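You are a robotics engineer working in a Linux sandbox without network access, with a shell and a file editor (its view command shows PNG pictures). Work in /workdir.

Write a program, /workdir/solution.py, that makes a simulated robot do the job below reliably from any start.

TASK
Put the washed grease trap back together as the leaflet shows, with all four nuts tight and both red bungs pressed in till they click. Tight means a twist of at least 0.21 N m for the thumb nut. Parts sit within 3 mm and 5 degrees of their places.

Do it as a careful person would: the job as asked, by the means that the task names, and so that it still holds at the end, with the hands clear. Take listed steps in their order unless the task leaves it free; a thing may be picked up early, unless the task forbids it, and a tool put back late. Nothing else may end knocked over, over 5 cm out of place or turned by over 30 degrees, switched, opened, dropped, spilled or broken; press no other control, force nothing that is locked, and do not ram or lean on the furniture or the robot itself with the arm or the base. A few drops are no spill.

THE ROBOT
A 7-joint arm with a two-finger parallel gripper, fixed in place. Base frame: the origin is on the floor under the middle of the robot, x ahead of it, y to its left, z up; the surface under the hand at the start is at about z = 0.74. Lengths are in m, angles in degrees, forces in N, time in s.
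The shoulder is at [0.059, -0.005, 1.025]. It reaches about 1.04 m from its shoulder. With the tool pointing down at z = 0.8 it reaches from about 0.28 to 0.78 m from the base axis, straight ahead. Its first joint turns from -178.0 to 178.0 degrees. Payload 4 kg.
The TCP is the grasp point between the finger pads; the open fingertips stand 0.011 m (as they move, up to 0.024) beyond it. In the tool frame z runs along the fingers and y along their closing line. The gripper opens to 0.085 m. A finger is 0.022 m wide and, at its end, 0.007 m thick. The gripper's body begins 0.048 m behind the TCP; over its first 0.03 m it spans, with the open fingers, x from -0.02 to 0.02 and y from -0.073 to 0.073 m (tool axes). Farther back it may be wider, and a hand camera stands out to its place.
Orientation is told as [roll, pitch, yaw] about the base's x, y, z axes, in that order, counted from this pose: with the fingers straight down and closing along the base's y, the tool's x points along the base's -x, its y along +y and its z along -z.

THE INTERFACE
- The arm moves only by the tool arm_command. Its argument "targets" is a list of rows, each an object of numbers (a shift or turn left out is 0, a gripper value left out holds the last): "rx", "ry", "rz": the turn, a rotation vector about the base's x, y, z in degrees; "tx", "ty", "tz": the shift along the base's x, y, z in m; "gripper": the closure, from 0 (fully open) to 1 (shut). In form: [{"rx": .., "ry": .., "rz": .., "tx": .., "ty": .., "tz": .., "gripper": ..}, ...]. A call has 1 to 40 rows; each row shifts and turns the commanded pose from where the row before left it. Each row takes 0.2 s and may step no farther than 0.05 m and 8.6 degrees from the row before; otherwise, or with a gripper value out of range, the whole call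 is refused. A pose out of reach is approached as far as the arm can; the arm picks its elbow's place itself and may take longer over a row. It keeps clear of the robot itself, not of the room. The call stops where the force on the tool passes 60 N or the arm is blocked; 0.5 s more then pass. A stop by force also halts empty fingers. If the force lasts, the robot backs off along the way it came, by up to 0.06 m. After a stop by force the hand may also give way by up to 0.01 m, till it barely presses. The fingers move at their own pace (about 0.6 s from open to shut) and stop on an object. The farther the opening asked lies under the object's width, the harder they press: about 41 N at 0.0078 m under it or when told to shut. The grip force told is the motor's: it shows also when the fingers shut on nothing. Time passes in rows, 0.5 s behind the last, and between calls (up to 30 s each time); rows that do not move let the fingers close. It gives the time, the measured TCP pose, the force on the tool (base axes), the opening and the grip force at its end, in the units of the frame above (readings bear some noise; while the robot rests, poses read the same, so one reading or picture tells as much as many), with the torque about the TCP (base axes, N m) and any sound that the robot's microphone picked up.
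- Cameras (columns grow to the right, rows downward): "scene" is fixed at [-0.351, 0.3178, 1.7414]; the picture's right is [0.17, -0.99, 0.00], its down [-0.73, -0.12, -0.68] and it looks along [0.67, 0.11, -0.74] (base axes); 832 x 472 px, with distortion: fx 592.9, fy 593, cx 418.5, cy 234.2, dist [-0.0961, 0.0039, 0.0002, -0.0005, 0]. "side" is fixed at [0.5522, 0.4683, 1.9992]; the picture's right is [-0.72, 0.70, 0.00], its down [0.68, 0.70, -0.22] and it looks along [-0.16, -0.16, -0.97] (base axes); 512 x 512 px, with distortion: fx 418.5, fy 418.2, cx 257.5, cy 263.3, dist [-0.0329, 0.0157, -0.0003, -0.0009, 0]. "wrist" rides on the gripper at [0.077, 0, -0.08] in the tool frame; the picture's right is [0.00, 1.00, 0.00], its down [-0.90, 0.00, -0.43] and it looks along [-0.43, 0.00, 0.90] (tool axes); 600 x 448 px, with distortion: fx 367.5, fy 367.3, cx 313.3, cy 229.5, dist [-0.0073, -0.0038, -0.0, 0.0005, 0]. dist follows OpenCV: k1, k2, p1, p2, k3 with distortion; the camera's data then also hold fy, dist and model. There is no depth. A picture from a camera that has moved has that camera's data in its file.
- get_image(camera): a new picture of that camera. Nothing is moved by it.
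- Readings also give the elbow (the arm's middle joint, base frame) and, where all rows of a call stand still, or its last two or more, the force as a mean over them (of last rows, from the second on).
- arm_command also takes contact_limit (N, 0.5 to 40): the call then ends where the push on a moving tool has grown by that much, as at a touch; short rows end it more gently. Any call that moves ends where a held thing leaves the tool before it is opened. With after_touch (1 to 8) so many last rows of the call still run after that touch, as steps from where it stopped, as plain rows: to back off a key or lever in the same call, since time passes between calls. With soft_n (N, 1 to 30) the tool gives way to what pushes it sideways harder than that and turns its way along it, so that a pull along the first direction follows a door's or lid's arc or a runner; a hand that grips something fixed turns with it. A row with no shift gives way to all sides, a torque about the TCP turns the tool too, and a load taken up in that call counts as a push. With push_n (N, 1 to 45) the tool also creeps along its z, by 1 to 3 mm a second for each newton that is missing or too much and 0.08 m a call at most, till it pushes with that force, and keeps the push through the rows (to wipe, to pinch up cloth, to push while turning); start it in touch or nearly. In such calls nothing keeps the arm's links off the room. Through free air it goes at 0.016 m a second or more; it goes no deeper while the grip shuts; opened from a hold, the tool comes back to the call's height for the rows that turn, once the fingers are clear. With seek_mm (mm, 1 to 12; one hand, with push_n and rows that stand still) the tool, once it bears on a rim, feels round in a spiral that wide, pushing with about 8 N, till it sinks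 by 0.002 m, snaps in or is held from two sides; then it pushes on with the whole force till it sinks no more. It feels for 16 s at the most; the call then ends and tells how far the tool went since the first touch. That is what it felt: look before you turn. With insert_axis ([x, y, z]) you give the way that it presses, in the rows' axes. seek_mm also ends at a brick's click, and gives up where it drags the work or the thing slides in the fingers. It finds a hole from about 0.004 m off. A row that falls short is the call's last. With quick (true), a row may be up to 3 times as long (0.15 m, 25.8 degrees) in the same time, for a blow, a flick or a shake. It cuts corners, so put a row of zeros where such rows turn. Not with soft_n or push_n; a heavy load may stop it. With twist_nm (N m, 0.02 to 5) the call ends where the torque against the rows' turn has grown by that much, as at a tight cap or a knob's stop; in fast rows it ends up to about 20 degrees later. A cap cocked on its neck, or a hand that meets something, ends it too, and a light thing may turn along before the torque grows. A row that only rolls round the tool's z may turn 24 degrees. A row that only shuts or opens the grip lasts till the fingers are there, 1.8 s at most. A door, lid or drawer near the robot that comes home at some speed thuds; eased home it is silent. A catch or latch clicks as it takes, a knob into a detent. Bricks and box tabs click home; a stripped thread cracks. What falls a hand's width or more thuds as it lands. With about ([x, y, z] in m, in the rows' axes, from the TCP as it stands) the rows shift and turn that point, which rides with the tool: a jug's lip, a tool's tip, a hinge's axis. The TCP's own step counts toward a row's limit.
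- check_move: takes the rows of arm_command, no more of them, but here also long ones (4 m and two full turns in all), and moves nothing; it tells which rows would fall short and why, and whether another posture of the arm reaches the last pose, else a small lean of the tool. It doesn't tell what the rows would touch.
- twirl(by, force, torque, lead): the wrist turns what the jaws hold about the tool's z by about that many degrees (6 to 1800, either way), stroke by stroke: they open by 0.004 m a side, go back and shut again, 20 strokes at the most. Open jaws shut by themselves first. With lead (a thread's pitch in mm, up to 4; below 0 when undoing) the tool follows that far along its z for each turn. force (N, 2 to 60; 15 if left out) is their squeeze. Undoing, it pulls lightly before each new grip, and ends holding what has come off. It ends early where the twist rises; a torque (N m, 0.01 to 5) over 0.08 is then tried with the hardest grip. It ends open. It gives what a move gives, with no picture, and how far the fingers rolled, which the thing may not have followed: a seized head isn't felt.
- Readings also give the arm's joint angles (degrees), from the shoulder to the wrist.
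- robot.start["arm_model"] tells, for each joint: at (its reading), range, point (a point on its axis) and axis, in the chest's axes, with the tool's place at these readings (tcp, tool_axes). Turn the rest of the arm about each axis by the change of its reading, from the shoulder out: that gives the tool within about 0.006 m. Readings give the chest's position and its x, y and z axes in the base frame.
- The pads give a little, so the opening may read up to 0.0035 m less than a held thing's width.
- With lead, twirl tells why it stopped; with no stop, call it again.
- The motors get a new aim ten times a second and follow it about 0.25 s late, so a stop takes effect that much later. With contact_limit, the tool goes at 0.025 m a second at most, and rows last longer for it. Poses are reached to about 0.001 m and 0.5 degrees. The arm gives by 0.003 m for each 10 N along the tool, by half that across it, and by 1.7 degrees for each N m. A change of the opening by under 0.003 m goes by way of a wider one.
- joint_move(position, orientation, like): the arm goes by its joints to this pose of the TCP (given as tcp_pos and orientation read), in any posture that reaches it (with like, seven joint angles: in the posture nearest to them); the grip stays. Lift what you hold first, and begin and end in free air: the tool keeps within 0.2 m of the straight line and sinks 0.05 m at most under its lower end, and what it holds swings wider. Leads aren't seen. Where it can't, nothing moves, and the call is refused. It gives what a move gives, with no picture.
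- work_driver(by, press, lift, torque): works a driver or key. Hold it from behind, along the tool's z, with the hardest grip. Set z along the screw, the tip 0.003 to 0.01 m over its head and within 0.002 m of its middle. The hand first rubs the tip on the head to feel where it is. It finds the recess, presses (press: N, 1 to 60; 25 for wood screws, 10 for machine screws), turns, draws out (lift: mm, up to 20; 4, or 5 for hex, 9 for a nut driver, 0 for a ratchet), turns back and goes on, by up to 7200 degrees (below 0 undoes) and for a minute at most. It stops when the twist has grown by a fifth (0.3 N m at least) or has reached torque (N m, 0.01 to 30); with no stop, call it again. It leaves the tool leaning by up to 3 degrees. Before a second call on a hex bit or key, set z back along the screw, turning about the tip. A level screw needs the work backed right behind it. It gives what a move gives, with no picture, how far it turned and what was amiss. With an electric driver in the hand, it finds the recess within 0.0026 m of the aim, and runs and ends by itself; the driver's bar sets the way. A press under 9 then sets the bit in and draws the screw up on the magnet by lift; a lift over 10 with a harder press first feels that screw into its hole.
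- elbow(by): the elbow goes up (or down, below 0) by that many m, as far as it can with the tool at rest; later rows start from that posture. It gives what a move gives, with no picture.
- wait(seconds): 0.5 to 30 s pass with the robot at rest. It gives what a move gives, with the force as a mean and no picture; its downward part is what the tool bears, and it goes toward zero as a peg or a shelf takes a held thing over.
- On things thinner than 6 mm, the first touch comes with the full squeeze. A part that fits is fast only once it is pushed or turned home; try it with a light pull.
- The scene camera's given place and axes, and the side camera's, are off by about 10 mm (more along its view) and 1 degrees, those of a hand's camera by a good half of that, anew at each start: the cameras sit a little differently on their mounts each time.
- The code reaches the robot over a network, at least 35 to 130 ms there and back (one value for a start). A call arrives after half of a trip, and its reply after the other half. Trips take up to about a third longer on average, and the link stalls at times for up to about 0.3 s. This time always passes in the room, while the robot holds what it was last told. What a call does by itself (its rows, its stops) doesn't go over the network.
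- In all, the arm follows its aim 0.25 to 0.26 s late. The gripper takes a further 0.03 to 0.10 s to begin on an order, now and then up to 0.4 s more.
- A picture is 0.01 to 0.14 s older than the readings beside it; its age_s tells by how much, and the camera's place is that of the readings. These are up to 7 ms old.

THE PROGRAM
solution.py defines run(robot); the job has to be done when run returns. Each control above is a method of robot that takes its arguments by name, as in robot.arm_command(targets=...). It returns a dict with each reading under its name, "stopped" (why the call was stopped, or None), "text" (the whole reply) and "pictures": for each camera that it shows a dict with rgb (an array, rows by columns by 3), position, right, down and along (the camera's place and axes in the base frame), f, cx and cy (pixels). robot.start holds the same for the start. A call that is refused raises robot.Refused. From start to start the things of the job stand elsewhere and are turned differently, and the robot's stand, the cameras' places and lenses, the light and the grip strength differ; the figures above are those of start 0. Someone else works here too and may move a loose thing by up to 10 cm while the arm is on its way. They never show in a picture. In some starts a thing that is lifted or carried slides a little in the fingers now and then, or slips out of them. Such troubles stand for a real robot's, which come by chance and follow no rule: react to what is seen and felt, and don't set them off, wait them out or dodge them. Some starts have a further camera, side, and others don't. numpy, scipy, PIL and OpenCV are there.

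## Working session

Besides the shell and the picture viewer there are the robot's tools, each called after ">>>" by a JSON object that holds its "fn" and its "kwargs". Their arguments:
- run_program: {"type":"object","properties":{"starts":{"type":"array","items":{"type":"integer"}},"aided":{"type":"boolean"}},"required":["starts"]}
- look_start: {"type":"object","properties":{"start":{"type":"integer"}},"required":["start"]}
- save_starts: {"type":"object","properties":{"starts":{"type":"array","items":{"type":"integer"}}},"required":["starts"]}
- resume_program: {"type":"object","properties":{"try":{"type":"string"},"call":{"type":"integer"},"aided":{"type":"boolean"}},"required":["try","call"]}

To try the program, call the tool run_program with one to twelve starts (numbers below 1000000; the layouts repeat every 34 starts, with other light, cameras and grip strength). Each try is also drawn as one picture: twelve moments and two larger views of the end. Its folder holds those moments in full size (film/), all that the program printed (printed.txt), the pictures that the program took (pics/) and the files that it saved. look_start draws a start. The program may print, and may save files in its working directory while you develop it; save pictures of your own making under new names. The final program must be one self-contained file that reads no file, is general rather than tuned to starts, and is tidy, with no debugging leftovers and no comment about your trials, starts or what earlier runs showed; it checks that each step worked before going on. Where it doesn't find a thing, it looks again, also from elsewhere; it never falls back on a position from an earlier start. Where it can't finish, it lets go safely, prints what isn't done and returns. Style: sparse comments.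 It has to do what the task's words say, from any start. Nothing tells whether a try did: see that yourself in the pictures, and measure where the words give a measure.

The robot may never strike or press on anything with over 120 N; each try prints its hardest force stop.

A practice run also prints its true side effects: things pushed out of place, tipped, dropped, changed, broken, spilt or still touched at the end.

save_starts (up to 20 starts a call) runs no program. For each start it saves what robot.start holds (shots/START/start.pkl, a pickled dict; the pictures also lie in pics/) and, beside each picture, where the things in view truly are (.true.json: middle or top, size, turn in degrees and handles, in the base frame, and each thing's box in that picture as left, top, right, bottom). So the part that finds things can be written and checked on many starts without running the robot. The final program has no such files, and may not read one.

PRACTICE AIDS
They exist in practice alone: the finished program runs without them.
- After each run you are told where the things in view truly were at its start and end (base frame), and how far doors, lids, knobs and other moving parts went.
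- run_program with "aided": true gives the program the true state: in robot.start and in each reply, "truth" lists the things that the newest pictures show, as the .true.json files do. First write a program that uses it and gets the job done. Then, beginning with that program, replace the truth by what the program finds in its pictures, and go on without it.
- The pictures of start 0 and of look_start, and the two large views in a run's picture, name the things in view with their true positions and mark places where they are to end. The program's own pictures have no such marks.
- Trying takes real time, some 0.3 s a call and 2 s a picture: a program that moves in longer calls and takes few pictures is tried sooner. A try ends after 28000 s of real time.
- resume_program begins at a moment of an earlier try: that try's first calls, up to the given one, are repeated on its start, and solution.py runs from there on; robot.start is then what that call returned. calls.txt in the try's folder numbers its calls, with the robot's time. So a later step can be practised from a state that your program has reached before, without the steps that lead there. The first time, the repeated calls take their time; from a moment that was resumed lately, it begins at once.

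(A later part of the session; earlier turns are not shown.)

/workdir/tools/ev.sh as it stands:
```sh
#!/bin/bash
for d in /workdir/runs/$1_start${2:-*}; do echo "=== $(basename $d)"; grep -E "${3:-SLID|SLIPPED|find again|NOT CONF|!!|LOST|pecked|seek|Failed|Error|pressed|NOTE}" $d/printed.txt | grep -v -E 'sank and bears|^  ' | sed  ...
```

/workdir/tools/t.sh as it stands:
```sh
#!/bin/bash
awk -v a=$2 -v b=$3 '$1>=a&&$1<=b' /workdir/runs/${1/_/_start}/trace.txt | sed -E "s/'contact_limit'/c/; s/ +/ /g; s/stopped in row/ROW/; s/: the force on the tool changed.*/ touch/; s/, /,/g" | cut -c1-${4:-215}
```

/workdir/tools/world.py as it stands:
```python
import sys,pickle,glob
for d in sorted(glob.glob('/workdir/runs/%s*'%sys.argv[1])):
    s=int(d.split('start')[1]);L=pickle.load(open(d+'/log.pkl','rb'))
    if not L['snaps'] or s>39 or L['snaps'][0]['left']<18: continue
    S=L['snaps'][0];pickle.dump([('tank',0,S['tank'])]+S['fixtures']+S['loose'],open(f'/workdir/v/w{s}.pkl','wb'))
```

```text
truly, at the end (base frame, m): grease trap tank middle [0.497, 0.426, 0.808], turned -56.0 degrees; strainer basket middle [0.445, 0.5, 0.797], turned -55.0 degrees; slotted black baffle middle [0.471, 0.464, 0.798], turned 124.0 degrees; blue weir baffle middle [0.499, 0.423, 0.798], turned 124.0 degrees; orange outlet baffle middle [0.526, 0.385, 0.798], turned 124.0 degrees; enzyme cartridge middle [0.485, 0.443, 0.791], turned -120.0 degrees; white standpipe middle [0.548, 0.351, 0.78], turned 128.0 degrees; grey trap bell middle [0.547, 0.351, 0.812], turned -5.0 degrees; grease trap lid middle [0.497, 0.426, 0.878], turned 125.0 degrees; nylon collar middle [0.302, 0.457, 0.753], turned 95.0 degrees; nylon collar middle [0.346, 0.466, 0.748], turned 4.0 degrees; nylon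 collar middle [0.398, 0.117, 0.744], turned -164.0 degrees; nylon collar middle [0.253, 0.292, 0.744], turned -40.0 degrees; thumb nut middle [0.407, 0.373, 0.751], turned -173.0 degrees; thumb nut middle [0.472, 0.277, 0.751], turned -21.0 degrees; thumb nut middle [0.171, 0.432, 0.747], turned -148.0 degrees
                                                                                                                                                                                                                                                                                                                                                                                                                                                                                                                                                                                                                                                                                                                                                                                                                                                                                                                                                                                                                                                                                                                                                                                                                                                                                                                                                                                                                                                                                                                                                                                                                                                                                                                                                                                                                                                                                                                                                                                                                                                                                                                                                                       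                                                                                                                                                                                                                                                                                                                                                                     .
975 v343 2915s END left 10 real 3.45e+03 cpu 1.43e+03

start 10: the program ran to its end; ended at 2350 s after 1067 calls; force stops 0; side effects: none; picture: runs/020_start10/film.png
truly, at the start (base frame, m): grease trap tank middle [0.44, 0.578, 0.808], turned -62.0 degrees; strainer basket middle [0.468, 0.225, 0.794], turned 26.0 degrees; slotted black baffle middle [0.579, 0.322, 0.795], turned 45.0 degrees; blue weir baffle middle [0.546, 0.288, 0.795], turned 45.0 degrees; orange outlet baffle middle [0.613, 0.356, 0.795], turned 45.0 degrees; enzyme cartridge middle [0.67, 0.465, 0.784], turned 171.0 degrees; white standpipe middle [0.387, 0.186, 0.777], turned 131.0 degrees; grey trap bell middle [0.701, 0.149, 0.773], turned -149.0 degrees; grease trap lid middle [0.078, 0.836, 0.777], turned -158.0 degrees; nylon collar middle [0.267, 0.393, 0.748], turned 137.0 degrees; nylon collar middle [0.31, 0.41, 0.748], turned 79.0 degrees; nylon collar middle [0.154, 0.485, 0.748], turned -69.0 degrees; nylon collar middle [0.275, 0.245, 0.744], turned 0.0 degrees; thumb nut middle [0.215, 0.492, 0.751], turned 38.0 degrees; thumb nut middle [0.174, 0.341, 0.747], turned -107.0 degrees; thumb nut middle [0.257, 0.46, 0.751], turned 5.0 degrees
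truly, at the end (base frame, m): grease trap tank middle [0.446, 0.586, 0.808], turned -67.0 degrees; strainer basket middle [0.411, 0.67, 0.797], turned -66.0 degrees; slotted black baffle middle [0.429, 0.629, 0.798], turned 113.0 degrees; blue weir baffle middle [0.447, 0.583, 0.798], turned 113.0 degrees; orange outlet baffle middle [0.467, 0.541, 0.798], turned 113.0 degrees; enzyme cartridge middle [0.438, 0.606, 0.791], turned 169.0 degrees; white standpipe middle [0.481, 0.504, 0.78], turned -141.0 degrees; grey trap bell middle [0.482, 0.504, 0.812], turned -51.0 degrees; grease trap lid middle [0.446, 0.587, 0.878], turned 113.0 degrees; nylon collar middle [0.44, 0.74, 0.864], turned -164.0 degrees; nylon collar middle [0.453, 0.434, 0.864], turned 66.0 degrees; nylon collar middle [0.339, 0.696, 0.864], turned -61.0 degrees; nylon collar middle [0.553, 0.477, 0.864], turned -2.0 degrees; thumb nut middle [0.553, 0.477, 0.876], turned -121.0 degrees; thumb nut middle [0.339, 0.696, 0.876], turned -132.0 degrees; thumb nut middle [0.44, 0.739, 0.876], turned -78.0 degrees
                                                                                                                                                                                                                                                                                                                                                                                                                                                                                                                                                                                                                                                                                                                                                                                                                                                                                                                                                                                                                                                                                                                                                                                                                                                                                                                                                   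                                                                                                                                                                                                                                                                                                                                                                                                                                                                                                                                                                                                                                                                                                                                                                                                                                                                                                                                                                                                                                                                                                                                                                                               .
1067 v239 2350s END left 2 real 2.9e+03 cpu 486

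start 12: the program ran to its end; ended at 1599 s after 968 calls; force stops 0; side effects: none; picture: runs/020_start12/film.png
truly, at the start (base frame, m): grease trap tank middle [0.412, 0.579, 0.808], turned -47.0 degrees; strainer basket middle [0.525, 0.263, 0.794], turned 45.0 degrees; slotted black baffle middle [0.614, 0.357, 0.795], turned 45.0 degrees; blue weir baffle middle [0.581, 0.324, 0.795], turned 45.0 degrees; orange outlet baffle middle [0.649, 0.391, 0.795], turned 45.0 degrees; enzyme cartridge middle [0.502, 0.135, 0.788], turned -177.0 degrees; white standpipe middle [0.749, 0.444, 0.773], turned 41.0 degrees; grey trap bell middle [0.649, 0.053, 0.773], turned 56.0 degrees; grease trap lid middle [0.079, 0.851, 0.777], turned -38.0 degrees; nylon collar middle [0.251, 0.325, 0.744], turned -61.0 degrees; nylon collar middle [0.2, 0.564, 0.748], turned 36.0 degrees; nylon collar middle [0.359, 0.31, 0.748], turned -38.0 degrees; nylon collar middle [0.317, 0.414, 0.748], turned 63.0 degrees; thumb nut middle [0.219, 0.365, 0.747], turned -71.0 degrees; thumb nut middle [0.212, 0.508, 0.751], turned 71.0 degrees; thumb nut middle [0.372, 0.369, 0.751], turned -88.0 degrees
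truly, at the end (base frame, m): grease trap tank middle [0.412, 0.578, 0.808], turned -47.0 degrees; strainer basket middle [0.352, 0.644, 0.797], turned 132.0 degrees; slotted black baffle middle [0.381, 0.612, 0.798], turned 133.0 degrees; blue weir baffle middle [0.415, 0.575, 0.798], turned 133.0 degrees; orange outlet baffle middle [0.445, 0.54, 0.798], turned 133.0 degrees; enzyme cartridge middle [0.398, 0.594, 0.791], turned -160.0 degrees; white standpipe middle [0.473, 0.513, 0.78], turned -31.0 degrees; grey trap bell middle [0.474, 0.513, 0.812], turned 94.0 degrees; grease trap lid middle [0.412, 0.579, 0.878], turned -47.0 degrees; nylon collar middle [0.355, 0.721, 0.864], turned -143.0 degrees; nylon collar middle [0.55, 0.511, 0.864], turned 144.0 degrees; nylon collar middle [0.469, 0.436, 0.864], turned -51.0 degrees; nylon collar middle [0.275, 0.646, 0.864], turned 61.0 degrees; thumb nut middle [0.549, 0.51, 0.876], turned -157.0 degrees; thumb nut middle [0.275, 0.646, 0.876], turned -65.0 degrees; thumb nut middle [0.355, 0.721, 0.876], turned -136.0 degrees
                                                                                                                                                                                                                                                                                                                                                                                                                                                                                                                                                                                                                                                                                                                                                                                                                                                                                                                                                                                                                                                                                                                                                                                                                                                                                                                                                  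                                                                                                                                                                                                                                                                                                                                                                                                                                                                                                                                                                                                                                                                                                                                                                                                                                                                                                                                                                                                                                                                                                                                                                                               .
968 v139 1599s END left 0 real 2.04e+03 cpu 50.8

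start 14: the program ran to its end; ended at 1378 s after 658 calls; force stops 0; side effects: none; picture: runs/020_start14/film.png
truly, at the start (base frame, m): grease trap tank middle [0.484, 0.443, 0.808], turned -48.0 degrees; strainer basket middle [0.621, 0.153, 0.794], turned 47.0 degrees; slotted black baffle middle [0.708, 0.25, 0.795], turned 47.0 degrees; blue weir baffle middle [0.676, 0.216, 0.795], turned 47.0 degrees; orange outlet baffle middle [0.741, 0.285, 0.795], turned 47.0 degrees; enzyme cartridge middle [0.787, 0.016, 0.784], turned 54.0 degrees; white standpipe middle [0.58, 0.0, 0.773], turned -26.0 degrees; grey trap bell middle [0.646, 0.034, 0.777], turned -43.0 degrees; grease trap lid middle [0.16, 0.72, 0.776], turned -95.0 degrees; nylon collar middle [0.325, 0.191, 0.744], turned 155.0 degrees; nylon collar middle [0.257, 0.441, 0.748], turned -150.0 degrees; nylon collar middle [0.202, 0.331, 0.744], turned -41.0 degrees; nylon collar middle [0.235, 0.28, 0.744], turned 132.0 degrees; thumb nut middle [0.361, 0.162, 0.747], turned 145.0 degrees; thumb nut middle [0.401, 0.332, 0.751], turned 47.0 degrees; thumb nut middle [0.302, 0.41, 0.751], turned -132.0 degrees
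truly, at the end (base frame, m): grease trap tank middle [0.484, 0.443, 0.808], turned -47.0 degrees; strainer basket middle [0.423, 0.509, 0.797], turned 133.0 degrees; slotted black baffle middle [0.452, 0.477, 0.798], turned 132.0 degrees; blue weir baffle middle [0.486, 0.44, 0.798], turned 133.0 degrees; orange outlet baffle middle [0.517, 0.405, 0.798], turned 133.0 degrees; enzyme cartridge middle [0.47, 0.459, 0.791], turned 71.0 degrees; white standpipe middle [0.545, 0.377, 0.78], turned -79.0 degrees; grey trap bell middle [0.544, 0.377, 0.812], turned -126.0 degrees; grease trap lid middle [0.484, 0.442, 0.878], turned -47.0 degrees; nylon collar middle [0.54, 0.301, 0.864], turned -177.0 degrees; nylon collar middle [0.621, 0.375, 0.864], turned 137.0 degrees; nylon collar middle [0.347, 0.511, 0.864], turned -43.0 degrees; nylon collar middle [0.427, 0.586, 0.864], turned 129.0 degrees; thumb nut middle [0.346, 0.511, 0.876], turned 79.0 degrees; thumb nut middle [0.54, 0.3, 0.876], turned -162.0 degrees; thumb nut middle [0.621, 0.375, 0.876], turned 51.0 degrees
                                                                                                                                                                                                                                                                                                                                                                                                                                                                                                                                                                                                                                                                                                                                                                                                                                                                                                                                                                                                                                                                                                                                                                                                                                                                                                                                                       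                                                                                                                                                                                                                                                                                                                                                                                                                                                                                                                                                                                                                                                                                                                                                                                                                                                                                                                                                                                                                                                                                                                                                                                           .
658 v130 1378s END left 0 real 1.77e+03 cpu 104

start 15: the program ran to its end; ended at 1320 s after 640 calls; force stops 0; side effects: none; picture: runs/020_start15/film.png
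truly, at the start (base frame, m): grease trap tank middle [0.364, 0.442, 0.808], turned -45.0 degrees; strainer basket middle [0.509, 0.113, 0.794], turned 154.0 degrees; slotted black baffle middle [0.619, 0.243, 0.795], turned 59.0 degrees; blue weir baffle middle [0.594, 0.202, 0.795], turned 59.0 degrees; orange outlet baffle middle [0.643, 0.284, 0.795], turned 59.0 degrees; enzyme cartridge middle [0.466, 0.558, 0.784], turned -65.0 degrees; white standpipe middle [0.617, 0.149, 0.777], turned -134.0 degrees; grey trap bell middle [0.589, 0.053, 0.777], turned 113.0 degrees; grease trap lid middle [0.075, 0.756, 0.777], turned -43.0 degrees; nylon collar middle [0.041, 0.466, 0.744], turned -8.0 degrees; nylon collar middle [0.298, 0.194, 0.748], turned 7.0 degrees; nylon collar middle [0.363, 0.242, 0.748], turned -109.0 degrees; nylon collar middle [0.379, 0.062, 0.744], turned -105.0 degrees; thumb nut middle [0.157, 0.365, 0.751], turned -164.0 degrees; thumb nut middle [0.265, 0.335, 0.751], turned -45.0 degrees; thumb nut middle [0.212, 0.378, 0.751], turned 48.0 degrees
truly, at the end (base frame, m): grease trap tank middle [0.364, 0.442, 0.808], turned -45.0 degrees; strainer basket middle [0.301, 0.506, 0.797], turned 135.0 degrees; slotted black baffle middle [0.331, 0.474, 0.798], turned 135.0 degrees; blue weir baffle middle [0.367, 0.438, 0.798], turned 135.0 degrees; orange outlet baffle middle [0.4, 0.406, 0.798], turned 135.0 degrees; enzyme cartridge middle [0.349, 0.457, 0.791], turned -65.0 degrees; white standpipe middle [0.427, 0.378, 0.78], turned -55.0 degrees; grey trap bell middle [0.428, 0.378, 0.812], turned 63.0 degrees; grease trap lid middle [0.364, 0.442, 0.878], turned -45.0 degrees; nylon collar middle [0.224, 0.505, 0.864],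 turned -9.0 degrees; nylon collar middle [0.503, 0.379, 0.864], turned 6.0 degrees; nylon collar middle [0.426, 0.302, 0.864], turned -109.0 degrees; nylon collar middle [0.303, 0.582, 0.864], turned -35.0 degrees; thumb nut middle [0.224, 0.505, 0.876], turned 105.0 degrees; thumb nut middle [0.302, 0.582, 0.876], turned 143.0 degrees; thumb nut middle [0.504, 0.379, 0.876], turned -72.0 degrees
                                                                                                                                                                                                                                                                                                                                                                                                                                                                                                                                                                                                                                                                                                                                                                                                                                                                                                                                                                                                                                                                                                                                                                                                                                                                                                                                                                                                                                                                                                                                                                                                                                                                                                                                                                                                                                                                                                                                                                                                                                                                               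                                                                                                                                                                                                                                                                                                                                                                                                                                                                  .
640 v128 1320s END left 0 real 1.74e+03 cpu 75.3

start 16: the program ran to its end; ended at 1457 s after 720 calls; force stops 0; side effects: none; picture: runs/020_start16/film.png
truly, at the start (base frame, m): grease trap tank middle [0.676, 0.033, 0.808], turned -89.0 degrees; strainer basket middle [0.557, -0.235, 0.794], turned 0.0 degrees; slotted black baffle middle [0.687, -0.232, 0.795], turned 0.0 degrees; blue weir baffle middle [0.64, -0.232, 0.795], turned 0.0 degrees; orange outlet baffle middle [0.735, -0.232, 0.795], turned 0.0 degrees; enzyme cartridge middle [0.417, -0.339, 0.784], turned 79.0 degrees; white standpipe middle [0.807, -0.099, 0.773], turned 122.0 degrees; grey trap bell middle [0.487, -0.335, 0.777], turned -90.0 degrees; grease trap lid middle [0.688, 0.419, 0.777], turned -147.0 degrees; nylon collar middle [0.421, 0.118, 0.744], turned -43.0 degrees; nylon collar middle [0.415, -0.079, 0.744], turned -144.0 degrees; nylon collar middle [0.422, -0.023, 0.744], turned 80.0 degrees; nylon collar middle [0.406, 0.173, 0.744], turned 169.0 degrees; thumb nut middle [0.483, 0.13, 0.751], turned -123.0 degrees; thumb nut middle [0.413, 0.034, 0.747], turned 125.0 degrees; thumb nut middle [0.477, 0.02, 0.751], turned -116.0 degrees
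truly, at the end (base frame, m): grease trap tank middle [0.676, 0.033, 0.808], turned -89.0 degrees; strainer basket middle [0.674, 0.123, 0.797], turned 91.0 degrees; slotted black baffle middle [0.675, 0.079, 0.798], turned 91.0 degrees; blue weir baffle middle [0.677, 0.029, 0.798], turned 91.0 degrees; orange outlet baffle middle [0.678, -0.017, 0.798], turned 91.0 degrees; enzyme cartridge middle [0.675, 0.055, 0.791], turned 90.0 degrees; white standpipe middle [0.677, -0.056, 0.78], turned 53.0 degrees; grey trap bell middle [0.677, -0.056, 0.812], turned -159.0 degrees; grease trap lid middle [0.676, 0.033, 0.878], turned -89.0 degrees; nylon collar middle [0.624, -0.111, 0.864], turned -42.0 degrees; nylon collar middle [0.729, 0.177, 0.864], turned -141.0 degrees; nylon collar middle [0.734, -0.109, 0.864], turned 77.0 degrees; nylon collar middle [0.618, 0.174, 0.864], turned 167.0 degrees; thumb nut middle [0.734, -0.109, 0.876], turned -178.0 degrees; thumb nut middle [0.728, 0.177, 0.876], turned 50.0 degrees; thumb nut middle [0.618, 0.175, 0.876], turned 142.0 degrees
                                                                                                                                                                                                                                                                                                                                                                                                                                                                                                                                                                                                                                                                                                                                                                                                                                                                                                                                                                                                                                                                                                                                                                                                                                                                                                                                                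                                                                                                                                                                                                                                                                                                                                                                                                                                                                                                                                                                                                                                                                                                                                                                                                                                                                                                                                                                                                                                                                                                                                                                                                 .
720 v133 1457s END left 0 real 1.86e+03 cpu 64.1

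start 17: the program ran to its end; ended at 1355 s after 691 calls; force stops 0; side effects: none; picture: runs/020_start17/film.png
truly, at the start (base frame, m): grease trap tank middle [0.462, 0.466, 0.808], turned -50.0 degrees; strainer basket middle [0.627, 0.135, 0.794], turned 45.0 degrees; slotted black baffle middle [0.65, 0.251, 0.795], turned 45.0 degrees; blue weir baffle middle [0.617, 0.218, 0.795], turned 45.0 degrees; orange outlet baffle middle [0.684, 0.285, 0.795], turned 45.0 degrees; enzyme cartridge middle [0.796, 0.375, 0.784], turned -76.0 degrees; white standpipe middle [0.642, -0.069, 0.773], turned -113.0 degrees; grey trap bell middle [0.754, 0.05, 0.773], turned -98.0 degrees; grease trap lid middle [0.197, 0.749, 0.777], turned -92.0 degrees; nylon collar middle [0.259, 0.257, 0.744], turned -165.0 degrees; nylon collar middle [0.211, 0.297, 0.744], turned -65.0 degrees; nylon collar middle [0.27, 0.344, 0.748], turned -35.0 degrees; nylon collar middle [0.32, 0.264, 0.748], turned -137.0 degrees; thumb nut middle [0.34, 0.172, 0.747], turned -27.0 degrees; thumb nut middle [0.364, 0.345, 0.751], turned 48.0 degrees; thumb nut middle [0.177, 0.332, 0.747], turned -80.0 degrees
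truly, at the end (base frame, m): grease trap tank middle [0.462, 0.466, 0.808], turned -50.0 degrees; strainer basket middle [0.404, 0.535, 0.797], turned 130.0 degrees; slotted black baffle middle [0.432, 0.501, 0.798], turned 130.0 degrees; blue weir baffle middle [0.465, 0.464, 0.798], turned 130.0 degrees; orange outlet baffle middle [0.494, 0.428, 0.798], turned 130.0 degrees; enzyme cartridge middle [0.448, 0.482, 0.791], turned -70.0 degrees; white standpipe middle [0.52, 0.398, 0.78], turned 173.0 degrees; grey trap bell middle [0.52, 0.398, 0.812], turned -152.0 degrees; grease trap lid middle [0.461, 0.467, 0.878], turned -49.0 degrees; nylon collar middle [0.41, 0.611, 0.864], turned 81.0 degrees; nylon collar middle [0.513, 0.322, 0.864], turned -90.0 degrees; nylon collar middle [0.327, 0.54, 0.864], turned -28.0 degrees; nylon collar middle [0.597, 0.393, 0.864], turned -143.0 degrees; thumb nut middle [0.411, 0.611, 0.876], turned -115.0 degrees; thumb nut middle [0.513, 0.322, 0.876], turned -137.0 degrees; thumb nut middle [0.327, 0.539, 0.876], turned -177.0 degrees
                                                                                                                                                                                                                                                                                                                                                                                                                                                                                                                                                                                                                                                                                                                                                                                                                                                                                                                                                                                                                                                                                                                                                                                                                                                                                                                                                 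                                                                                                                                                                                                                                                                                                                                                                                                                                                                                                                                                                                                                                                                                                                                                                                                                                                                                                                                                                                                                                                                                                                                                                                                .
691 v143 1355s END left 0 real 1.77e+03 cpu 52.5

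start 19: the program ran to its end; ended at 1338 s after 703 calls; force stops 0; side effects: none; picture: runs/020_start19/film.png
truly, at the start (base frame, m): grease trap tank middle [0.466, 0.483, 0.808], turned -51.0 degrees; strainer basket middle [0.523, 0.164, 0.794], turned -46.0 degrees; slotted black baffle middle [0.647, 0.243, 0.795], turned 48.0 degrees; blue weir baffle middle [0.615, 0.208, 0.795], turned 48.0 degrees; orange outlet baffle middle [0.68, 0.279, 0.795], turned 48.0 degrees; enzyme cartridge middle [0.798, 0.297, 0.784], turned -4.0 degrees; white standpipe middle [0.676, 0.412, 0.773], turned -35.0 degrees; grey trap bell middle [0.567, 0.017, 0.777], turned -152.0 degrees; grease trap lid middle [0.09, 0.705, 0.777], turned -64.0 degrees; nylon collar middle [0.197, 0.473, 0.748], turned -18.0 degrees; nylon collar middle [0.239, 0.293, 0.744], turned 125.0 degrees; nylon collar middle [0.288, 0.218, 0.744], turned 136.0 degrees; nylon collar middle [0.386, 0.298, 0.748], turned 107.0 degrees; thumb nut middle [0.252, 0.418, 0.751], turned -86.0 degrees; thumb nut middle [0.352, 0.341, 0.751], turned -39.0 degrees; thumb nut middle [0.264, 0.352, 0.751], turned 49.0 degrees
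truly, at the end (base frame, m): grease trap tank middle [0.466, 0.483, 0.808], turned -51.0 degrees; strainer basket middle [0.409, 0.554, 0.797], turned -51.0 degrees; slotted black baffle middle [0.437, 0.518, 0.798], turned 129.0 degrees; blue weir baffle middle [0.469, 0.48, 0.798], turned 129.0 degrees; orange outlet baffle middle [0.497, 0.444, 0.798], turned 129.0 degrees; enzyme cartridge middle [0.453, 0.499, 0.791], turned -1.0 degrees; white standpipe middle [0.521, 0.412, 0.78], turned -122.0 degrees; grey trap bell middle [0.522, 0.412, 0.812], turned 155.0 degrees; grease trap lid middle [0.466, 0.484, 0.878], turned -51.0 degrees; nylon collar middle [0.512, 0.337, 0.864], turned -85.0 degrees; nylon collar middle [0.598, 0.405, 0.864], turned 128.0 degrees; nylon collar middle [0.42, 0.628, 0.864], turned -78.0 degrees; nylon collar middle [0.334, 0.56, 0.864], turned 100.0 degrees; thumb nut middle [0.333, 0.56, 0.876], turned 166.0 degrees; thumb nut middle [0.512, 0.337, 0.876], turned -169.0 degrees; thumb nut middle [0.598, 0.405, 0.876], turned -77.0 degrees
                                                                                                                                                                                                                                                                                                                                                                                                                                                                                                                                                                                                                                                                                                                                                                                                                                                                                                                                                                                                                                                                                                                                                                                                                                                                                                                                                    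                                                                                                                                                                                                                                                                                                                                                                                                                                                                                                                                                                                                                                                                                                                                                                                                                                                                                                                                                                                                                                                                                                                                                                                              .
703 v134 1338s END left 0 real 1.7e+03 cpu 45.1

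start 24: the program ran to its end; ended at 1531 s after 768 calls; force stops 0; side effects: none; picture: runs/020_start24/film.png
truly, at the start (base frame, m): grease trap tank middle [0.463, 0.469, 0.808], turned -144.0 degrees; strainer basket middle [0.633, 0.096, 0.794], turned 46.0 degrees; slotted black baffle middle [0.721, 0.192, 0.795], turned 46.0 degrees; blue weir baffle middle [0.688, 0.158, 0.795], turned 46.0 degrees; orange outlet baffle middle [0.755, 0.226, 0.795], turned 46.0 degrees; enzyme cartridge middle [0.556, 0.054, 0.788], turned -73.0 degrees; white standpipe middle [0.777, -0.007, 0.773], turned 158.0 degrees; grey trap bell middle [0.658, -0.047, 0.777], turned 30.0 degrees; grease trap lid middle [0.134, 0.61, 0.777], turned 37.0 degrees; nylon collar middle [0.151, 0.35, 0.748], turned 14.0 degrees; nylon collar middle [0.257, 0.384, 0.748], turned 62.0 degrees; nylon collar middle [0.48, 0.266, 0.744], turned -163.0 degrees; nylon collar middle [0.268, 0.158, 0.744], turned -101.0 degrees; thumb nut middle [0.419, 0.045, 0.747], turned -178.0 degrees; thumb nut middle [0.194, 0.256, 0.747], turned 24.0 degrees; thumb nut middle [0.231, 0.206, 0.747], turned 33.0 degrees
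truly, at the end (base frame, m): grease trap tank middle [0.462, 0.469, 0.808], turned -144.0 degrees; strainer basket middle [0.534, 0.519, 0.797], turned -144.0 degrees; slotted black baffle middle [0.499, 0.496, 0.798], turned -144.0 degrees; blue weir baffle middle [0.458, 0.468, 0.798], turned 36.0 degrees; orange outlet baffle middle [0.421, 0.44, 0.798], turned 36.0 degrees; enzyme cartridge middle [0.479, 0.481, 0.791], turned -62.0 degrees; white standpipe middle [0.389, 0.416, 0.78], turned -170.0 degrees; grey trap bell middle [0.389, 0.415, 0.812], turned 71.0 degrees; grease trap lid middle [0.462, 0.469, 0.878], turned 36.0 degrees; nylon collar middle [0.314, 0.429, 0.864], turned 32.0 degrees; nylon collar middle [0.378, 0.34, 0.864], turned -70.0 degrees; nylon collar middle [0.61, 0.508, 0.864], turned 164.0 degrees; nylon collar middle [0.545, 0.597, 0.864], turned 20.0 degrees; thumb nut middle [0.378, 0.34, 0.876], turned 120.0 degrees; thumb nut middle [0.314, 0.43, 0.876], turned -59.0 degrees; thumb nut middle [0.61, 0.508, 0.876], turned 128.0 degrees
                                                                                                                                                                                                                                                                                                                                                                                                                                                                                                                                                                                                                                                                                                                                                                                                                                                                                                                                                                                                                                                                                                                                                                                                                                                                                                                                                         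                                                                                                                                                                                                                                                                                                                                                                                                                                                                                                                                                                                                                                                                                                                                                                                                                                                                                                                                                                                                                                                                                                                                                                                        .
768 v138 1530s END left 0 real 1.92e+03 cpu 84.1

start 29: the program ran to its end; ended at 1569 s after 792 calls; force stops 0; side effects: none; picture: runs/020_start29/film.png
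truly, at the start (base frame, m): grease trap tank middle [0.741, -0.049, 0.808], turned 119.0 degrees; strainer basket middle [0.507, -0.335, 0.794], turned 0.0 degrees; slotted black baffle middle [0.637, -0.332, 0.795], turned 0.0 degrees; blue weir baffle middle [0.59, -0.332, 0.795], turned 0.0 degrees; orange outlet baffle middle [0.685, -0.332, 0.795], turned 0.0 degrees; enzyme cartridge middle [0.416, -0.292, 0.788], turned 116.0 degrees; white standpipe middle [0.773, -0.454, 0.773], turned 44.0 degrees; grey trap bell middle [0.551, -0.576, 0.773], turned -49.0 degrees; grease trap lid middle [0.57, 0.403, 0.776], turned 109.0 degrees; nylon collar middle [0.375, -0.059, 0.744], turned 67.0 degrees; nylon collar middle [0.495, -0.088, 0.748], turned -22.0 degrees; nylon collar middle [0.486, 0.111, 0.748], turned -136.0 degrees; nylon collar middle [0.421, -0.097, 0.748], turned -90.0 degrees; thumb nut middle [0.48, 0.028, 0.751], turned -33.0 degrees; thumb nut middle [0.475, -0.05, 0.751], turned -90.0 degrees; thumb nut middle [0.542, -0.119, 0.747], turned 152.0 degrees
truly, at the end (base frame, m): grease trap tank middle [0.741, -0.05, 0.808], turned 118.0 degrees; strainer basket middle [0.783, -0.129, 0.797], turned 119.0 degrees; slotted black baffle middle [0.762, -0.09, 0.798], turned 118.0 degrees; blue weir baffle middle [0.738, -0.047, 0.798], turned 118.0 degrees; orange outlet baffle middle [0.717, -0.005, 0.798], turned 118.0 degrees; enzyme cartridge middle [0.751, -0.068, 0.791], turned 125.0 degrees; white standpipe middle [0.698, 0.03, 0.78], turned -177.0 degrees; grey trap bell middle [0.698, 0.029, 0.812], turned 49.0 degrees; grease trap lid middle [0.74, -0.05, 0.878], turned -62.0 degrees; nylon collar middle [0.76, -0.201,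 0.864], turned -163.0 degrees; nylon collar middle [0.721, 0.102, 0.864], turned -23.0 degrees; nylon collar middle [0.625, 0.05, 0.864], turned -148.0 degrees; nylon collar middle [0.857, -0.15, 0.864], turned -150.0 degrees; thumb nut middle [0.76, -0.202, 0.876], turned -159.0 degrees; thumb nut middle [0.624, 0.05, 0.876], turned 176.0 degrees; thumb nut middle [0.857, -0.149, 0.876], turned -10.0 degrees
                                                                                                                                                                                                                                                                                                                                                                                                                                                                                                                                                                                                                                                                                                                                                                                                                                                                                                                                                                                                                                                                                                                                                                                                                                                                                                                                                                                                                                                                                                                                                                                                                                                                                                                                                                                                                                                                                                                                                                                                                                                                  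                                                                                                                                                                                                                                                                                                                                                                                                                                                                               .
792 v133 1569s END left 0 real 1.96e+03 cpu 59.5
```

```bash
cd /workdir && python3 tools/world.py 020; cp -r src v/src_020; for s in 7 12 14 15 16 17 19 24 29; do tools/ev.sh 020 $s 'SLID|find again|NOT CONF|!!|LOST|pecked|seek|Failed|Error|NOTE|Not done' | grep -v -E 'heard: snap|NOTE tight 0.3' ; done
```

```text
=== 020_start7
14 v5 30s NOTE elbow 48.5 36.5 [-0.355 0.168 -0.7]
37 v15 87s SLID <err 0.1 0.3 0.7 t0>
63 v16 120s pecked in [-1.6 1.2 0.000] [0.000 0.000 0.000]
103 v27 181s !!  stopped in row 7: the held thing left the tool [-0.6 -0.2 1] 7.5
103 v27 181s NOTE fault it slipped out of the fingers <far>
105 v27 184s find again bell
112 v30 229s NOTE elbow 50.7 27.3 [0.021 -0.47 0.258]
193 v48 339s pecked in [-1.08 -1.44 0.000] [0.000 0.000 -0.000]
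210 v53 363s NOTE fault it slipped out of the fingers <err 0.9 -0.9 13.6 t1>
212 v53 366s find again black baffle
255 v67 422s !!  stopped in row 7: the held thing left the tool [-0.1 -0.4 0.9] 0.1
255 v67 422s NOTE fault it slipped out of the fingers <far>
257 v67 425s find again basket
262 v69 432s NOTE elbow 52 28.9 [0.68 0.404 -1]
359 v100 571s NOTE chosen DRAG 28.2 [-20.3 -8.42 0.000] [0.337 0.36 0.749] 0.000
369 v100 594s find again collar
472 v114 844s NOTE tight 0.26 1950
759 v123 1228s NOTE tight 0.26 1830
844 v130 1446s NOTE tight 0.26 1950
922 v137 1651s NOTE tight 0.26 1920
=== 020_start12
8 v2 10s NOTE elbow -50.5 -37.6 [0.403 -0.296 1.05]
23 v9 41s NOTE elbow -69.1 -30.5 [-0.14 0.321 -0.731]
211 v59 354s NOTE elbow -49.2 -21.1 [-0.080 0.095 0.008]
252 v72 411s seek [-0.69 -0.201 1.01] [0.34 0.040 -0.060] <err -0.5 -0.6 0.2 t0>
295 v85 479s SLID <err 0.4 0.1 1.6 t0>
955 v138 1579s SLID <?>
=== 020_start14
2 v-1 4s NOTE elbow -89.5 -33.5 [-1.4 0.8 -0.8]
9 v2 14s NOTE elbow -49 -37.4 [0.188 -0.608 0.100]
37 v14 83s NOTE elbow 59.3 23.8 [-0.502 -0.155 1.2]
314 v90 508s SLID <err 0.2 -0.2 0.1 t2>
478 v107 946s NOTE elbow 47.9 24.1 [-0.532 0.462 1.15]
=== 020_start15
14 v5 29s NOTE elbow 56 50.6 [0.15 -0.089 -0.5]
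23 v9 46s NOTE elbow 70.5 118 [-0.231 0.278 0.847]
24 v9 49s !!  an: row 11 (row 11: joint 1 at its end (1 is at the shoulder); short by 0.008 m and 7.0 degrees) [-0.2 0.6 0.2] 85.2
26 v9 56s NOTE unwound [49.7 14.5 7 70.5 -2 95.1 2]
367 v91 672s find again nut
=== 020_start16
10 v3 22s NOTE elbow 53.8 51.8 [-0.419 0.536 0.100]
13 v4 26s NOTE elbow 61.3 50.1 [0.164 0.464 0.3]
16 v5 32s NOTE elbow 58.2 46.6 [0.045 0.622 0.55]
193 v52 318s SLID <err -0.2 -0.1 1.6 t1>
244 v66 391s SLID <err -1.7 0.5 -1.0 t10>
247 v66 397s seek [-2.48 -0.169 0.547] [0.24 0.29 0.060] <err -1.1 -0.0 -1.8 t0>
304 v84 479s SLID <err -0.5 -0.2 -0.4 t0>
318 v87 504s find again nut
321 v88 508s NOTE elbow 47.2 47.2 [0.674 -0.192 -0.224]
410 v96 732s NOTE tight 0.235 1950
487 v103 932s NOTE tight 0.26 1920
502 v109 957s SLID <err 0.1 -0.2 -0.2 t0>
587 v112 1171s NOTE tight 0.22 1950
667 v120 1367s NOTE tight 0.26 1920
707 v131 1434s NOTE elbow 46.9 25.3 [0.583 0.755 -0.636]
=== 020_start17
22 v9 45s NOTE elbow 57.3 50.2 [0.797 0.182 -0.618]
36 v14 84s NOTE elbow 62.2 21.8 [0.229 -0.562 0.628]
56 v16 115s pecked in [1.3 -1.52 0.000] [0.000 0.000 0.000]
68 v21 128s NOTE elbow 46.2 44.5 [-0.258 0.018 0.017]
99 v27 172s pecked in [1.3 -1.52 0.000] [0.000 0.000 0.000]
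128 v36 218s find again orange baffle
133 v38 228s NOTE elbow 51.9 17.9 [0.216 -0.198 -0.19]
245 v68 398s NOTE elbow -50.3 -17.8 [-0.041 -0.37 -0.15]
307 v87 489s seek [-0.374 -0.7 1.6] [-0.19 0.030 -0.060] <err -0.4 -0.7 -0.8 t1>
345 v101 543s SLID <err 0.2 -0.3 0.6 t1>
=== 020_start19
12 v4 24s NOTE elbow 48.5 35.7 [1.29 0.595 -0.3]
15 v5 30s NOTE elbow 45.9 21.7 [-0.157 -1.15 0.95]
252 v74 410s SLID <err -0.6 -0.2 0.1 t1>
271 v80 436s SLID <err 0.1 -0.7 0.9 t0>
402 v104 691s SLID <err 0.1 -1.4 -0.1 t0>
487 v113 889s SLID <far>
=== 020_start24
14 v5 30s NOTE elbow 55.2 46.1 [-0.302 -0.304 -0.100]
36 v14 82s NOTE elbow 49.4 25.6 [0.607 -0.799 0.425]
123 v34 227s NOTE elbow 45.7 16.6 [0.528 0.766 0.050]
220 v60 388s find again collar
262 v74 470s NOTE chosen DRAG 24.4 [22 0.000 0.000] [0.151 0.349 0.749] 0.000
272 v74 504s find again collar
277 v76 516s NOTE elbow -67.7 -37.7 [0.898 -0.555 -0.094]
300 v83 545s NOTE chosen DRAG 26.7 [-22 0.000 0.000] [0.257 0.383 0.749] 0.000
307 v83 568s find again collar
324 v90 592s SLID <err -0.1 0.4 1.6 t0>
328 v91 598s SLID <err -0.1 0.4 0.9 t1>
441 v100 832s NOTE tight 0.26 1.85e+03
=== 020_start29
22 v9 43s NOTE elbow -50.3 -32.6 [-0.173 0.528 -0.104]
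232 v65 399s seek [0.287 0.633 1.81] [-0.020 0.23 -0.3] <err -0.5 -0.0 -0.6 t0>
276 v78 471s NOTE chosen DRAG 24.6 [-8.42 -20.3 0.000] [0.485 0.111 0.749] 0.000
284 v78 492s find again collar
479 v94 875s NOTE tight 0.235 1.92e+03
482 v95 882s NOTE elbow -49.9 -12.4 [0.217 0.357 0.134]
```

```bash
cd /workdir && awk '/===== lid/{f=1} f' runs/020_start6/printed.txt | cut -c1-150 | head -50; tail -n 3 runs/020_start6/printed.txt | cut -c1-200
```

```text
184 v52 311s ===== lid
184 v52 311s chosen 7.3 tilt 2 [-0.000 1.25 40.8] 27.4 [0.075 0.837 0.776] 2.42
186 v53 315s refine lid [0.609 -2.44 1.64] 2.77 0.767 <err 0.5 -0.6 0.4 t3>
188 v54 318s refine lid [0.123 0.085 0.047] 2.7 0.653 <err 0.7 -0.5 0.5 t3>
190 v54 320s find again lid
194 v56 326s tray moved [-0.412 -0.378 0.000] 0.532
194 v56 326s spot lid [0.075 0.835 0.778] 2.42 0.824 <err 0.5 0.4 1.2 t3>
194 v56 326s chosen 7.53 tilt 2 [-0.000 1.25 40.8] 27.4 [0.075 0.835 0.778] 2.42
196 v57 331s refine lid [0.393 -0.8 -1.08] 2.76 0.775 <err 0.7 -0.4 0.2 t3>
198 v58 333s refine lid [-0.112 0.112 0.058] 2.7 0.66 <err 0.6 -0.3 0.2 t3>
200 v58 336s find again lid
204 v60 341s tray moved [1.11 -0.601 0.000] 0.556
204 v60 341s spot lid [0.075 0.837 0.778] 2.5 0.825 <err -0.6 -0.1 1.2 t3>
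204 v60 341s chosen 7.81 tilt 2 [-0.000 1.25 40.8] 27.4 [0.075 0.837 0.778] 2.5
205 v60 345s NOTE elbow -46.5 -7.9 [0.376 0.057 -0.454]
207 v61 348s refine lid [0.671 -0.526 -0.843] 2.75 0.767 <err -0.1 -0.6 0.4 t3>
209 v62 350s refine lid [-0.1 0.031 0.098] 2.7 0.651 <err -0.1 -0.6 0.5 t3>
211 v62 353s find again lid
215 v64 359s spot lid [0.076 0.839 0.778] 2.44 0.822 <err -0.1 0.6 1.0 t3>
215 v64 359s chosen 8 tilt 2 [-0.000 1.25 40.8] 27.4 [0.076 0.839 0.778] 2.44
217 v65 362s refine lid [0.185 -0.465 -1.1] 2.74 0.776 <err -0.0 0.1 -0.1 t3>
219 v66 365s refine lid [0.069 0.008 0.267] 2.7 0.662 <err 0.1 0.0 0.1 t3>
221 v66 368s find again lid
225 v68 373s spot lid [0.076 0.839 0.778] 2.45 0.807 <err -0.2 0.2 1.1 t3>
225 v68 373s chosen 8.1 tilt 2 [-0.000 1.25 40.8] 27.4 [0.076 0.839 0.778] 2.45
227 v69 377s refine lid [0.428 -0.77 -0.707] 2.75 0.773 <err 0.1 -0.6 0.4 t3>
229 v70 379s refine lid [-0.050 -0.001 0.038] 2.74 0.68 <err 0.0 -0.6 0.4 t3>
231 v70 382s find again lid
235 v72 388s spot lid [0.076 0.841 0.778] 2.56 0.799 <err -0.4 0.4 1.3 t3>
235 v72 388s chosen 8.46 tilt 3 [-0.000 1.25 40.8] 27.4 [0.076 0.841 0.778] 2.56
237 v73 392s refine lid [0.424 -0.555 -1.11] 2.73 0.78 <err -0.0 -0.2 0.2 t3>
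239 v74 394s refine lid [-0.045 0.023 0.178] 2.68 0.655 <err -0.1 -0.2 0.4 t3>
241 v74 397s find again lid
245 v76 403s tray moved [-0.847 0.683 0.000] 0.543
245 v76 403s spot lid [0.076 0.844 0.778] 2.46 0.825 <err -0.1 0.7 1.3 t3>
245 v76 403s chosen 8.66 tilt 2 [-0.000 1.25 40.8] 27.4 [0.076 0.844 0.778] 2.46
247 v77 408s refine lid [0.276 -0.739 -1.01] 2.74 0.734 <err 0.0 -0.0 0.3 t3>
249 v78 410s refine lid [-0.12 -0.013 -0.053] 2.69 0.658 <err -0.1 -0.1 0.2 t3>
251 v78 413s find again lid
255 v80 419s tray moved [0.987 -0.468 0.000] 0.541
255 v80 419s spot lid [0.076 0.844 0.778] 2.42 0.824 <err -0.4 -0.2 0.9 t3>
255 v80 419s chosen 8.74 tilt 2 [-0.000 1.25 40.8] 27.4 [0.076 0.844 0.778] 2.42
257 v81 422s refine lid [0.508 -0.546 -0.844] 2.76 0.769 <err 0.0 -0.8 0.0 t3>
259 v82 425s refine lid [-0.013 -0.045 0.135] 2.7 0.654 <err 0.0 -0.8 0.2 t3>
261 v82 428s find again lid
265 v84 433s spot lid [0.076 0.844 0.778] 2.48 0.825 <err -0.4 0.1 1.0 t3>
265 v84 433s chosen 8.81 tilt 2 [-0.000 1.25 40.8] 27.4 [0.076 0.844 0.778] 2.48
267 v85 438s refine lid [0.448 -0.587 -0.735] 2.75 0.772 <err -0.1 -0.5 0.3 t3>
269 v86 440s refine lid [0.132 -0.081 0.080] 2.7 0.655 <err 0.1 -0.6 0.4 t3>
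271 v86 443s find again lid
Not done (lid: it could not be picked up). Still to fit: lid, collar, collar, collar, collar, nut, nut, nut, nut, bung, bung.
                                                                                                                                                                                                        
793 v292 1257s END left 11 real 1.18e+03 cpu 129
```

```bash
cd /workdir && for s in 9 10; do tools/ev.sh 020 $s '=====|SLID|find again|NOT CONF|!!|LOST|pecked|seek|Failed|Error|NOTE|Not done|tray moved' | grep -v -E 'heard: snap|NOTE tight 0.3|elbow' | head -42; done
```

```text
=== 020_start9
24 v9 48s !!  an: row 11 (row 11: joint 1 at its end (1 is at the shoulder); short by 0.01 m and 7.0 degrees) [0.6 0.2 -0.8] 85
25 v9 49s !!  an: row 1 (row 1: joint 1 at its end (1 is at the shoulder); short by 0.007 m and 0.0 degrees) [0.1 -0.1 0.6] 85
26 v9 56s NOTE unwound [46.9 14.7 6 70.2 -1.4 95.3 1.8]
28 v10 61s ===== standpipe
52 v16 118s pecked in [0.000 0.000 0.000] [0.000 0.000 0.000]
56 v17 123s ===== cartridge
81 v23 165s ===== bell
109 v29 208s ===== orange baffle
132 v35 239s pecked in [0.000 0.000 0.000] [0.000 0.000 0.000]
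146 v39 256s ===== blue baffle
165 v45 287s ===== black baffle
187 v52 321s ===== basket
209 v58 357s ===== lid
228 v64 386s ===== collar
237 v67 406s find again collar
241 v69 411s tray moved [1.3 1.28 0.000] 0.771
251 v72 437s find again collar
255 v74 442s tray moved [0.349 -0.239 0.000] 0.661
255 v74 442s NOTE gone bung [0.365 0.29 0.744] 0.306
265 v77 469s find again collar
269 v79 474s tray moved [-0.054 0.348 0.000] 0.681
279 v82 500s find again collar
283 v84 504s tray moved [0.264 -0.305 0.000] 0.68
293 v87 531s find again collar
297 v89 536s tray moved [-0.157 0.157 0.000] 0.68
306 v92 562s find again collar
320 v97 594s find again collar
324 v99 599s tray moved [0.122 -0.015 0.000] 0.713
334 v102 627s find again collar
347 v107 658s find again collar
360 v112 690s find again collar
364 v114 694s tray moved [-0.214 -0.217 0.000] 0.773
364 v114 694s NOTE fault it could not be picked up None
374 v117 722s find again collar
387 v122 754s find again collar
400 v127 784s find again collar
414 v132 816s find again collar
428 v137 848s find again collar
442 v142 879s find again collar
446 v144 884s tray moved [-0.274 0.193 0.000] 0.782
456 v147 911s find again collar
=== 020_start10
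24 v10 49s ===== standpipe
72 v16 133s pecked in [-2 0.078 0.000] [0.000 0.000 -0.000]
76 v17 138s ===== cartridge
102 v23 177s ===== bell
127 v29 217s ===== orange baffle
152 v36 255s ===== blue baffle
180 v42 293s pecked in [-1.59 -0.838 0.000] [0.000 0.000 -0.000]
187 v43 305s ===== black baffle
215 v51 344s ===== basket
236 v57 380s ===== lid
242 v59 392s find again lid
252 v63 411s find again lid
262 v67 429s find again lid
295 v75 479s pecked in [0.559 -1.06 0.000] [0.000 0.000 -0.000]
297 v76 480s SLID <err -0.4 -1.8 0.9 t3>
300 v76 484s pecked in [-0.000 0.000 0.000] [0.000 0.000 -0.000]
304 v77 489s ===== collar
324 v83 517s ===== collar
326 v84 521s tray moved [-0.384 1.05 0.000] 0.787
348 v90 550s ===== collar
350 v91 556s tray moved [0.604 0.441 0.000] 0.677
366 v96 576s ===== collar
368 v97 580s tray moved [1.52 -0.072 0.000] 0.542
368 v97 580s tray moved [-0.493 0.523 0.000] 0.659
386 v102 604s ===== nut
388 v103 623s tray moved [0.48 0.608 0.000] 0.672
498 v111 841s ===== nut
500 v112 859s tray moved [0.351 -2.13 0.000] 0.625
588 v121 1058s ===== nut
590 v122 1068s tray moved [0.922 -0.874 0.000] 0.707
718 v128 1328s NOTE tight 0.26 1.85e+03
720 v129 1330s ===== nut
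720 v129 1330s NOTE chosen DRAG 24.4 [-22 0.000 0.000] [0.398 0.362 0.752] 0.000
728 v129 1378s find again nut
732 v131 1383s tray moved [2.04 0.733 0.000] 0.897
732 v131 1383s tray moved [-2.06 2.07 0.000] 0.808
734 v132 1394s tray moved [0.141 0.080 0.000] 0.721
802 v138 1569s ===== bung
805 v139 1578s find again bung
809 v141 1582s tray moved [-0.114 3.74 0.000] 0.863
809 v141 1582s tray moved [0.966 -1.43 0.000] 0.709
```

```bash
cd /workdir && tools/t.sh 020_6 186 191; echo; tools/t.sh 020_10 239 243;  tools/t.sh 020_10 267 274; echo; tools/t.sh 020_9 229 238; grep -E '^(228|23[0-9]) ' runs/020_start9/printed.txt | cut -c1-150;  grep -E '^(80[2-9]|81[0-9]) ' runs/020_start10/printed.txt | cut -c1-150; grep 'Not done' runs/020_start{9,10}/printed.txt
```

```text
187 317.5 n3 {c: 4} p[0.075,0.8344,0.8259] miss[ 1. 0.8 -0.7] [ 0.3 -0.2 0. ] F[ 0.31 -0.07 -0.08] T[0.04,0.01,-0.03] g26.4/0 j[ 92 72 -14 32 38 56 43] 
189 318.6 n3 {c: 4} p[0.0747,0.8346,0.8245] miss[ 0.5 0.9 27.8] [ 0.2 -0.3 0. ] F[-0.3 -1.3 0.1] T[-0.02,-0.01,-0.05] g26.4/0 j[ 92 72 -14 32 38 56 43] ROW 1 touch
190 320.4 n6 p[0.074,0.8336,0.8945] miss[-0.5 -0.4 -0. ] [ 0.2 -0.2 0. ] F[0.02 0.03 0.29] T[-0.03,0.03,-0.01] g26.4/0 j[ 93 69 -15 26 36 64 47] 
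191 323.4 n12 p[0.0749,0.7692,0.9731] miss[1. 0.3 1.3] [ 0.1 0.2 -0. ] F[0.19 0.02 0.17] T[0.03,0.02,0.03] g85.3/0 j[ 82 52 -17 46 16 59 -6] 

239 388.4 n4 {c: 4} p[0.0784,0.8371,0.8264] miss[-0.7 1.2 0.1] [-0. 0. 0.1] F[ 0.14 -0.07 -0.11] T[0.03,-0.01,0.04] g26.7/0 j[ 76 75 -41 31 31 55 110] 
241 390.0 n3 {c: 4} p[0.0794,0.8374,0.8239] miss[ 0.4 1.4 27.5] [ 0. -0.1 0. ] F[ 0.4 -0.8 -0.1] T[-0.04,-0.09,-0.03] g26.7/0 j[ 76 75 -43 30 33 55 109] ROW 1 touch
242 391.8 n6 p[0.0779,0.8361,0.8935] miss[-0.9 -0.4 -0.4] [ 0. -0.1 0.1] F[ 0.05 -0.31 0.57] T[0.02,-0.01,0.01] g26.7/0 j[ 77 71 -43 25 32 63 110] 
243 396.2 n18 p[0.0802,0.7691,0.9774] miss[ 0.5 -0.5 -1.4] [ 0. -0. 0.1] F[-0.09 -0.18 0.2 ] T[-0.01,-0.01,0.03] g84.7/0 j[ 81 52 -20 45 18 60 -6] 
267 442.9 n23 p[0.0786,0.8383,0.8564] miss[ 0.7 1.2 -0.8] [-0.1 0.1 0.1] F[-0.09 0.02 0.35] T[-0.02,-0.03,0.0] g26.6/0 j[ 77 74 -43 26 32 60 110] 
269 445.3 n4 {c: 4} p[0.0807,0.8368,0.8261] miss[ 1.9 0.1 -0.1] [-0.3 -0.1 0.1] F[-0.32 -0.02 -0.46] T[-0.02,0.02,0.04] g26.6/0 j[ 76 75 -43 30 33 56 110] 
271 447.7 n3 {c: 4} p[0.0787,0.8359,0.795] miss[-0. -0.8 -1.3] [0. 0.3 0.1] F[ 0.13 -0.02 -0.08] T[-0.03,-0.02,-0.01] g26.6/0 j[ 75 77 -42 33 33 52 109] 
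273 449.0 n3 {c: 4} p[0.0788,0.8359,0.7964] miss[ 0.1 -0.8 0.2] [-0. 0.4 0.1] F[-0.02 -0.2 0.08] T[-0.02,0.01,0.0] g26.6/0 j[ 75 77 -42 33 33 52 109] 
274 450.2 n1 p[0.0784,0.8361,0.7961] miss[-0.3 -0.2 -0.2] [ 0.2 -0.4 -0. ] F[-0.18 -0.5 0.32] T[0.03,-0.17,-0.03] g9.4/39 j[ 75 76 -42 33 33 51 108] 

229 392.5 n16 p[0.2254,0.3623,0.8294] miss[ 1.1 0.7 -0.5] [-0.1 0.3 0.3] F[-0.54 0.09 -0.21] T[-0.04,0.0,-0.02] g35.3/0 j[ 44 34 -30 112 25 41 46] 
231 394.9 n4 {c: 4} p[0.2248,0.3635,0.8003] miss[0.2 2.2 0.7] [-0.1 0.3 0.3] F[-0.2 0.24 -0.1 ] T[0.0,0.03,0.0] g35.3/0 j[ 46 37 -27 113 27 36 44] 
233 397.3 n4 {c: 4} p[0.2248,0.3607,0.7702] miss[ 0. -0.4 0.6] [-0.2 -0.2 -0.2] F[-0.12 0.29 -0.33] T[0.02,0.0,0.03] g35.3/0 j[ 49 40 -23 115 30 31 41] 
235 403.2 n1 p[0.225,0.3607,0.7704] miss[ 0.2 -0.2 0.5] [-0.2 -0.2 -0.2] F[ 0.96 -0.16 0.22] T[0.02,0.0,-0.04] g21.0/22 j[ 49 40 -23 115 30 31 41] 
236 404.2 n1 p[0.225,0.3607,0.7704] miss[ 0.2 -0.2 0.5] [-0.2 -0.2 -0.2] F[ 0.1 -0.1 0.2] T[0.0,0.01,-0.03] g35.2/0 j[ 49 40 -23 115 30 31 41] 
237 406.1 n6 p[0.2227,0.3609,0.8405] miss[-2.1 -0. 0.6] [-0.1 -0.2 -0.2] F[-0.26 -0.29 0.44] T[-0.03,0.04,-0.02] g35.2/0 j[ 44 32 -30 112 24 42 46] 
238 408.4 n7 p[0.2318,0.3558,0.9159] miss[-0.6 0.4 -0.7] [ 0.1 -0.2 0.2] F[-0.17 -0.05 0.33] T[0.0,0.01,-0.01] g85.3/0 j[ 29 27 -43 107 17 53 71] 
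228 v64 386s CHECK lid [0.308 0.361 -0.238] 0.298 0.813 <err 0.5 -0.1 0.7 t0>
228 v64 386s ===== collar
228 v64 386s chosen 10.8 tilt 0 [-0.000 -3 25.3] 35.5 [0.222 0.364 0.749] 0.000
230 v65 392s refine collar [0.228 -0.365 -0.284] 0.000 0.862 <err 0.5 0.4 0.8 t0>
232 v66 395s refine collar [0.184 -0.139 0.000] 0.000 0.79 <err 0.6 0.3 0.8 t0>
234 v67 397s refine collar [0.080 -0.097 0.000] 0.000 0.772 <err 0.7 0.2 0.8 t0>
237 v67 406s find again collar
802 v138 1569s track [-0.262 0.137] 0.355 0.708 0.689
802 v138 1569s CHECK nut [-0.194 -0.965 -0.405] 0.000 0.782 <far>
802 v138 1569s ===== bung
802 v138 1569s chosen 7.64 tilt -16 [2.14 0.377 34] 49.3 [0.19 0.576 0.751] 0.000
804 v139 1576s refine bung [0.74 -0.507 -0.288] 0.000 0.372 <?>
805 v139 1578s find again bung
809 v141 1582s tray moved [-0.114 3.74 0.000] 0.863
809 v141 1582s tray moved [0.966 -1.43 0.000] 0.709
809 v141 1582s spot bung [0.191 0.576 0.75] 0.000 0.6 <?>
811 v142 1591s spot bung [0.191 0.576 0.751] 0.000 0.61 <?>
813 v143 1600s spot bung [0.19 0.574 0.753] 18.6 0.638 <?>
813 v143 1600s chosen 7.33 tilt -6 [-2.5 0.44 34.3] 49.3 [0.19 0.574 0.753] 18.6
815 v144 1631s refine bung [0.074 0.142 1.24] 19.3 0.586 <?>
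815 v144 1631s tray moved [-0.222 0.321 0.000] 0.703
815 v144 1631s tray moved [-0.86 -0.809 0.000] 0.743
817 v145 1633s refine bung [-0.419 1.1 -0.242] 17.2 0.551 <?>
819 v146 1635s refine bung [0.72 -0.004 -0.066] 15.4 0.501 <?>
runs/020_start9/printed.txt:Not done (collar: the hand cannot get at it). Still to fit: collar, collar, collar, collar, nut, nut, nut, nut, bung, bung.
runs/020_start10/printed.txt:Not done (bung: the tank is not to be seen). Still to fit: bung, bung.
```

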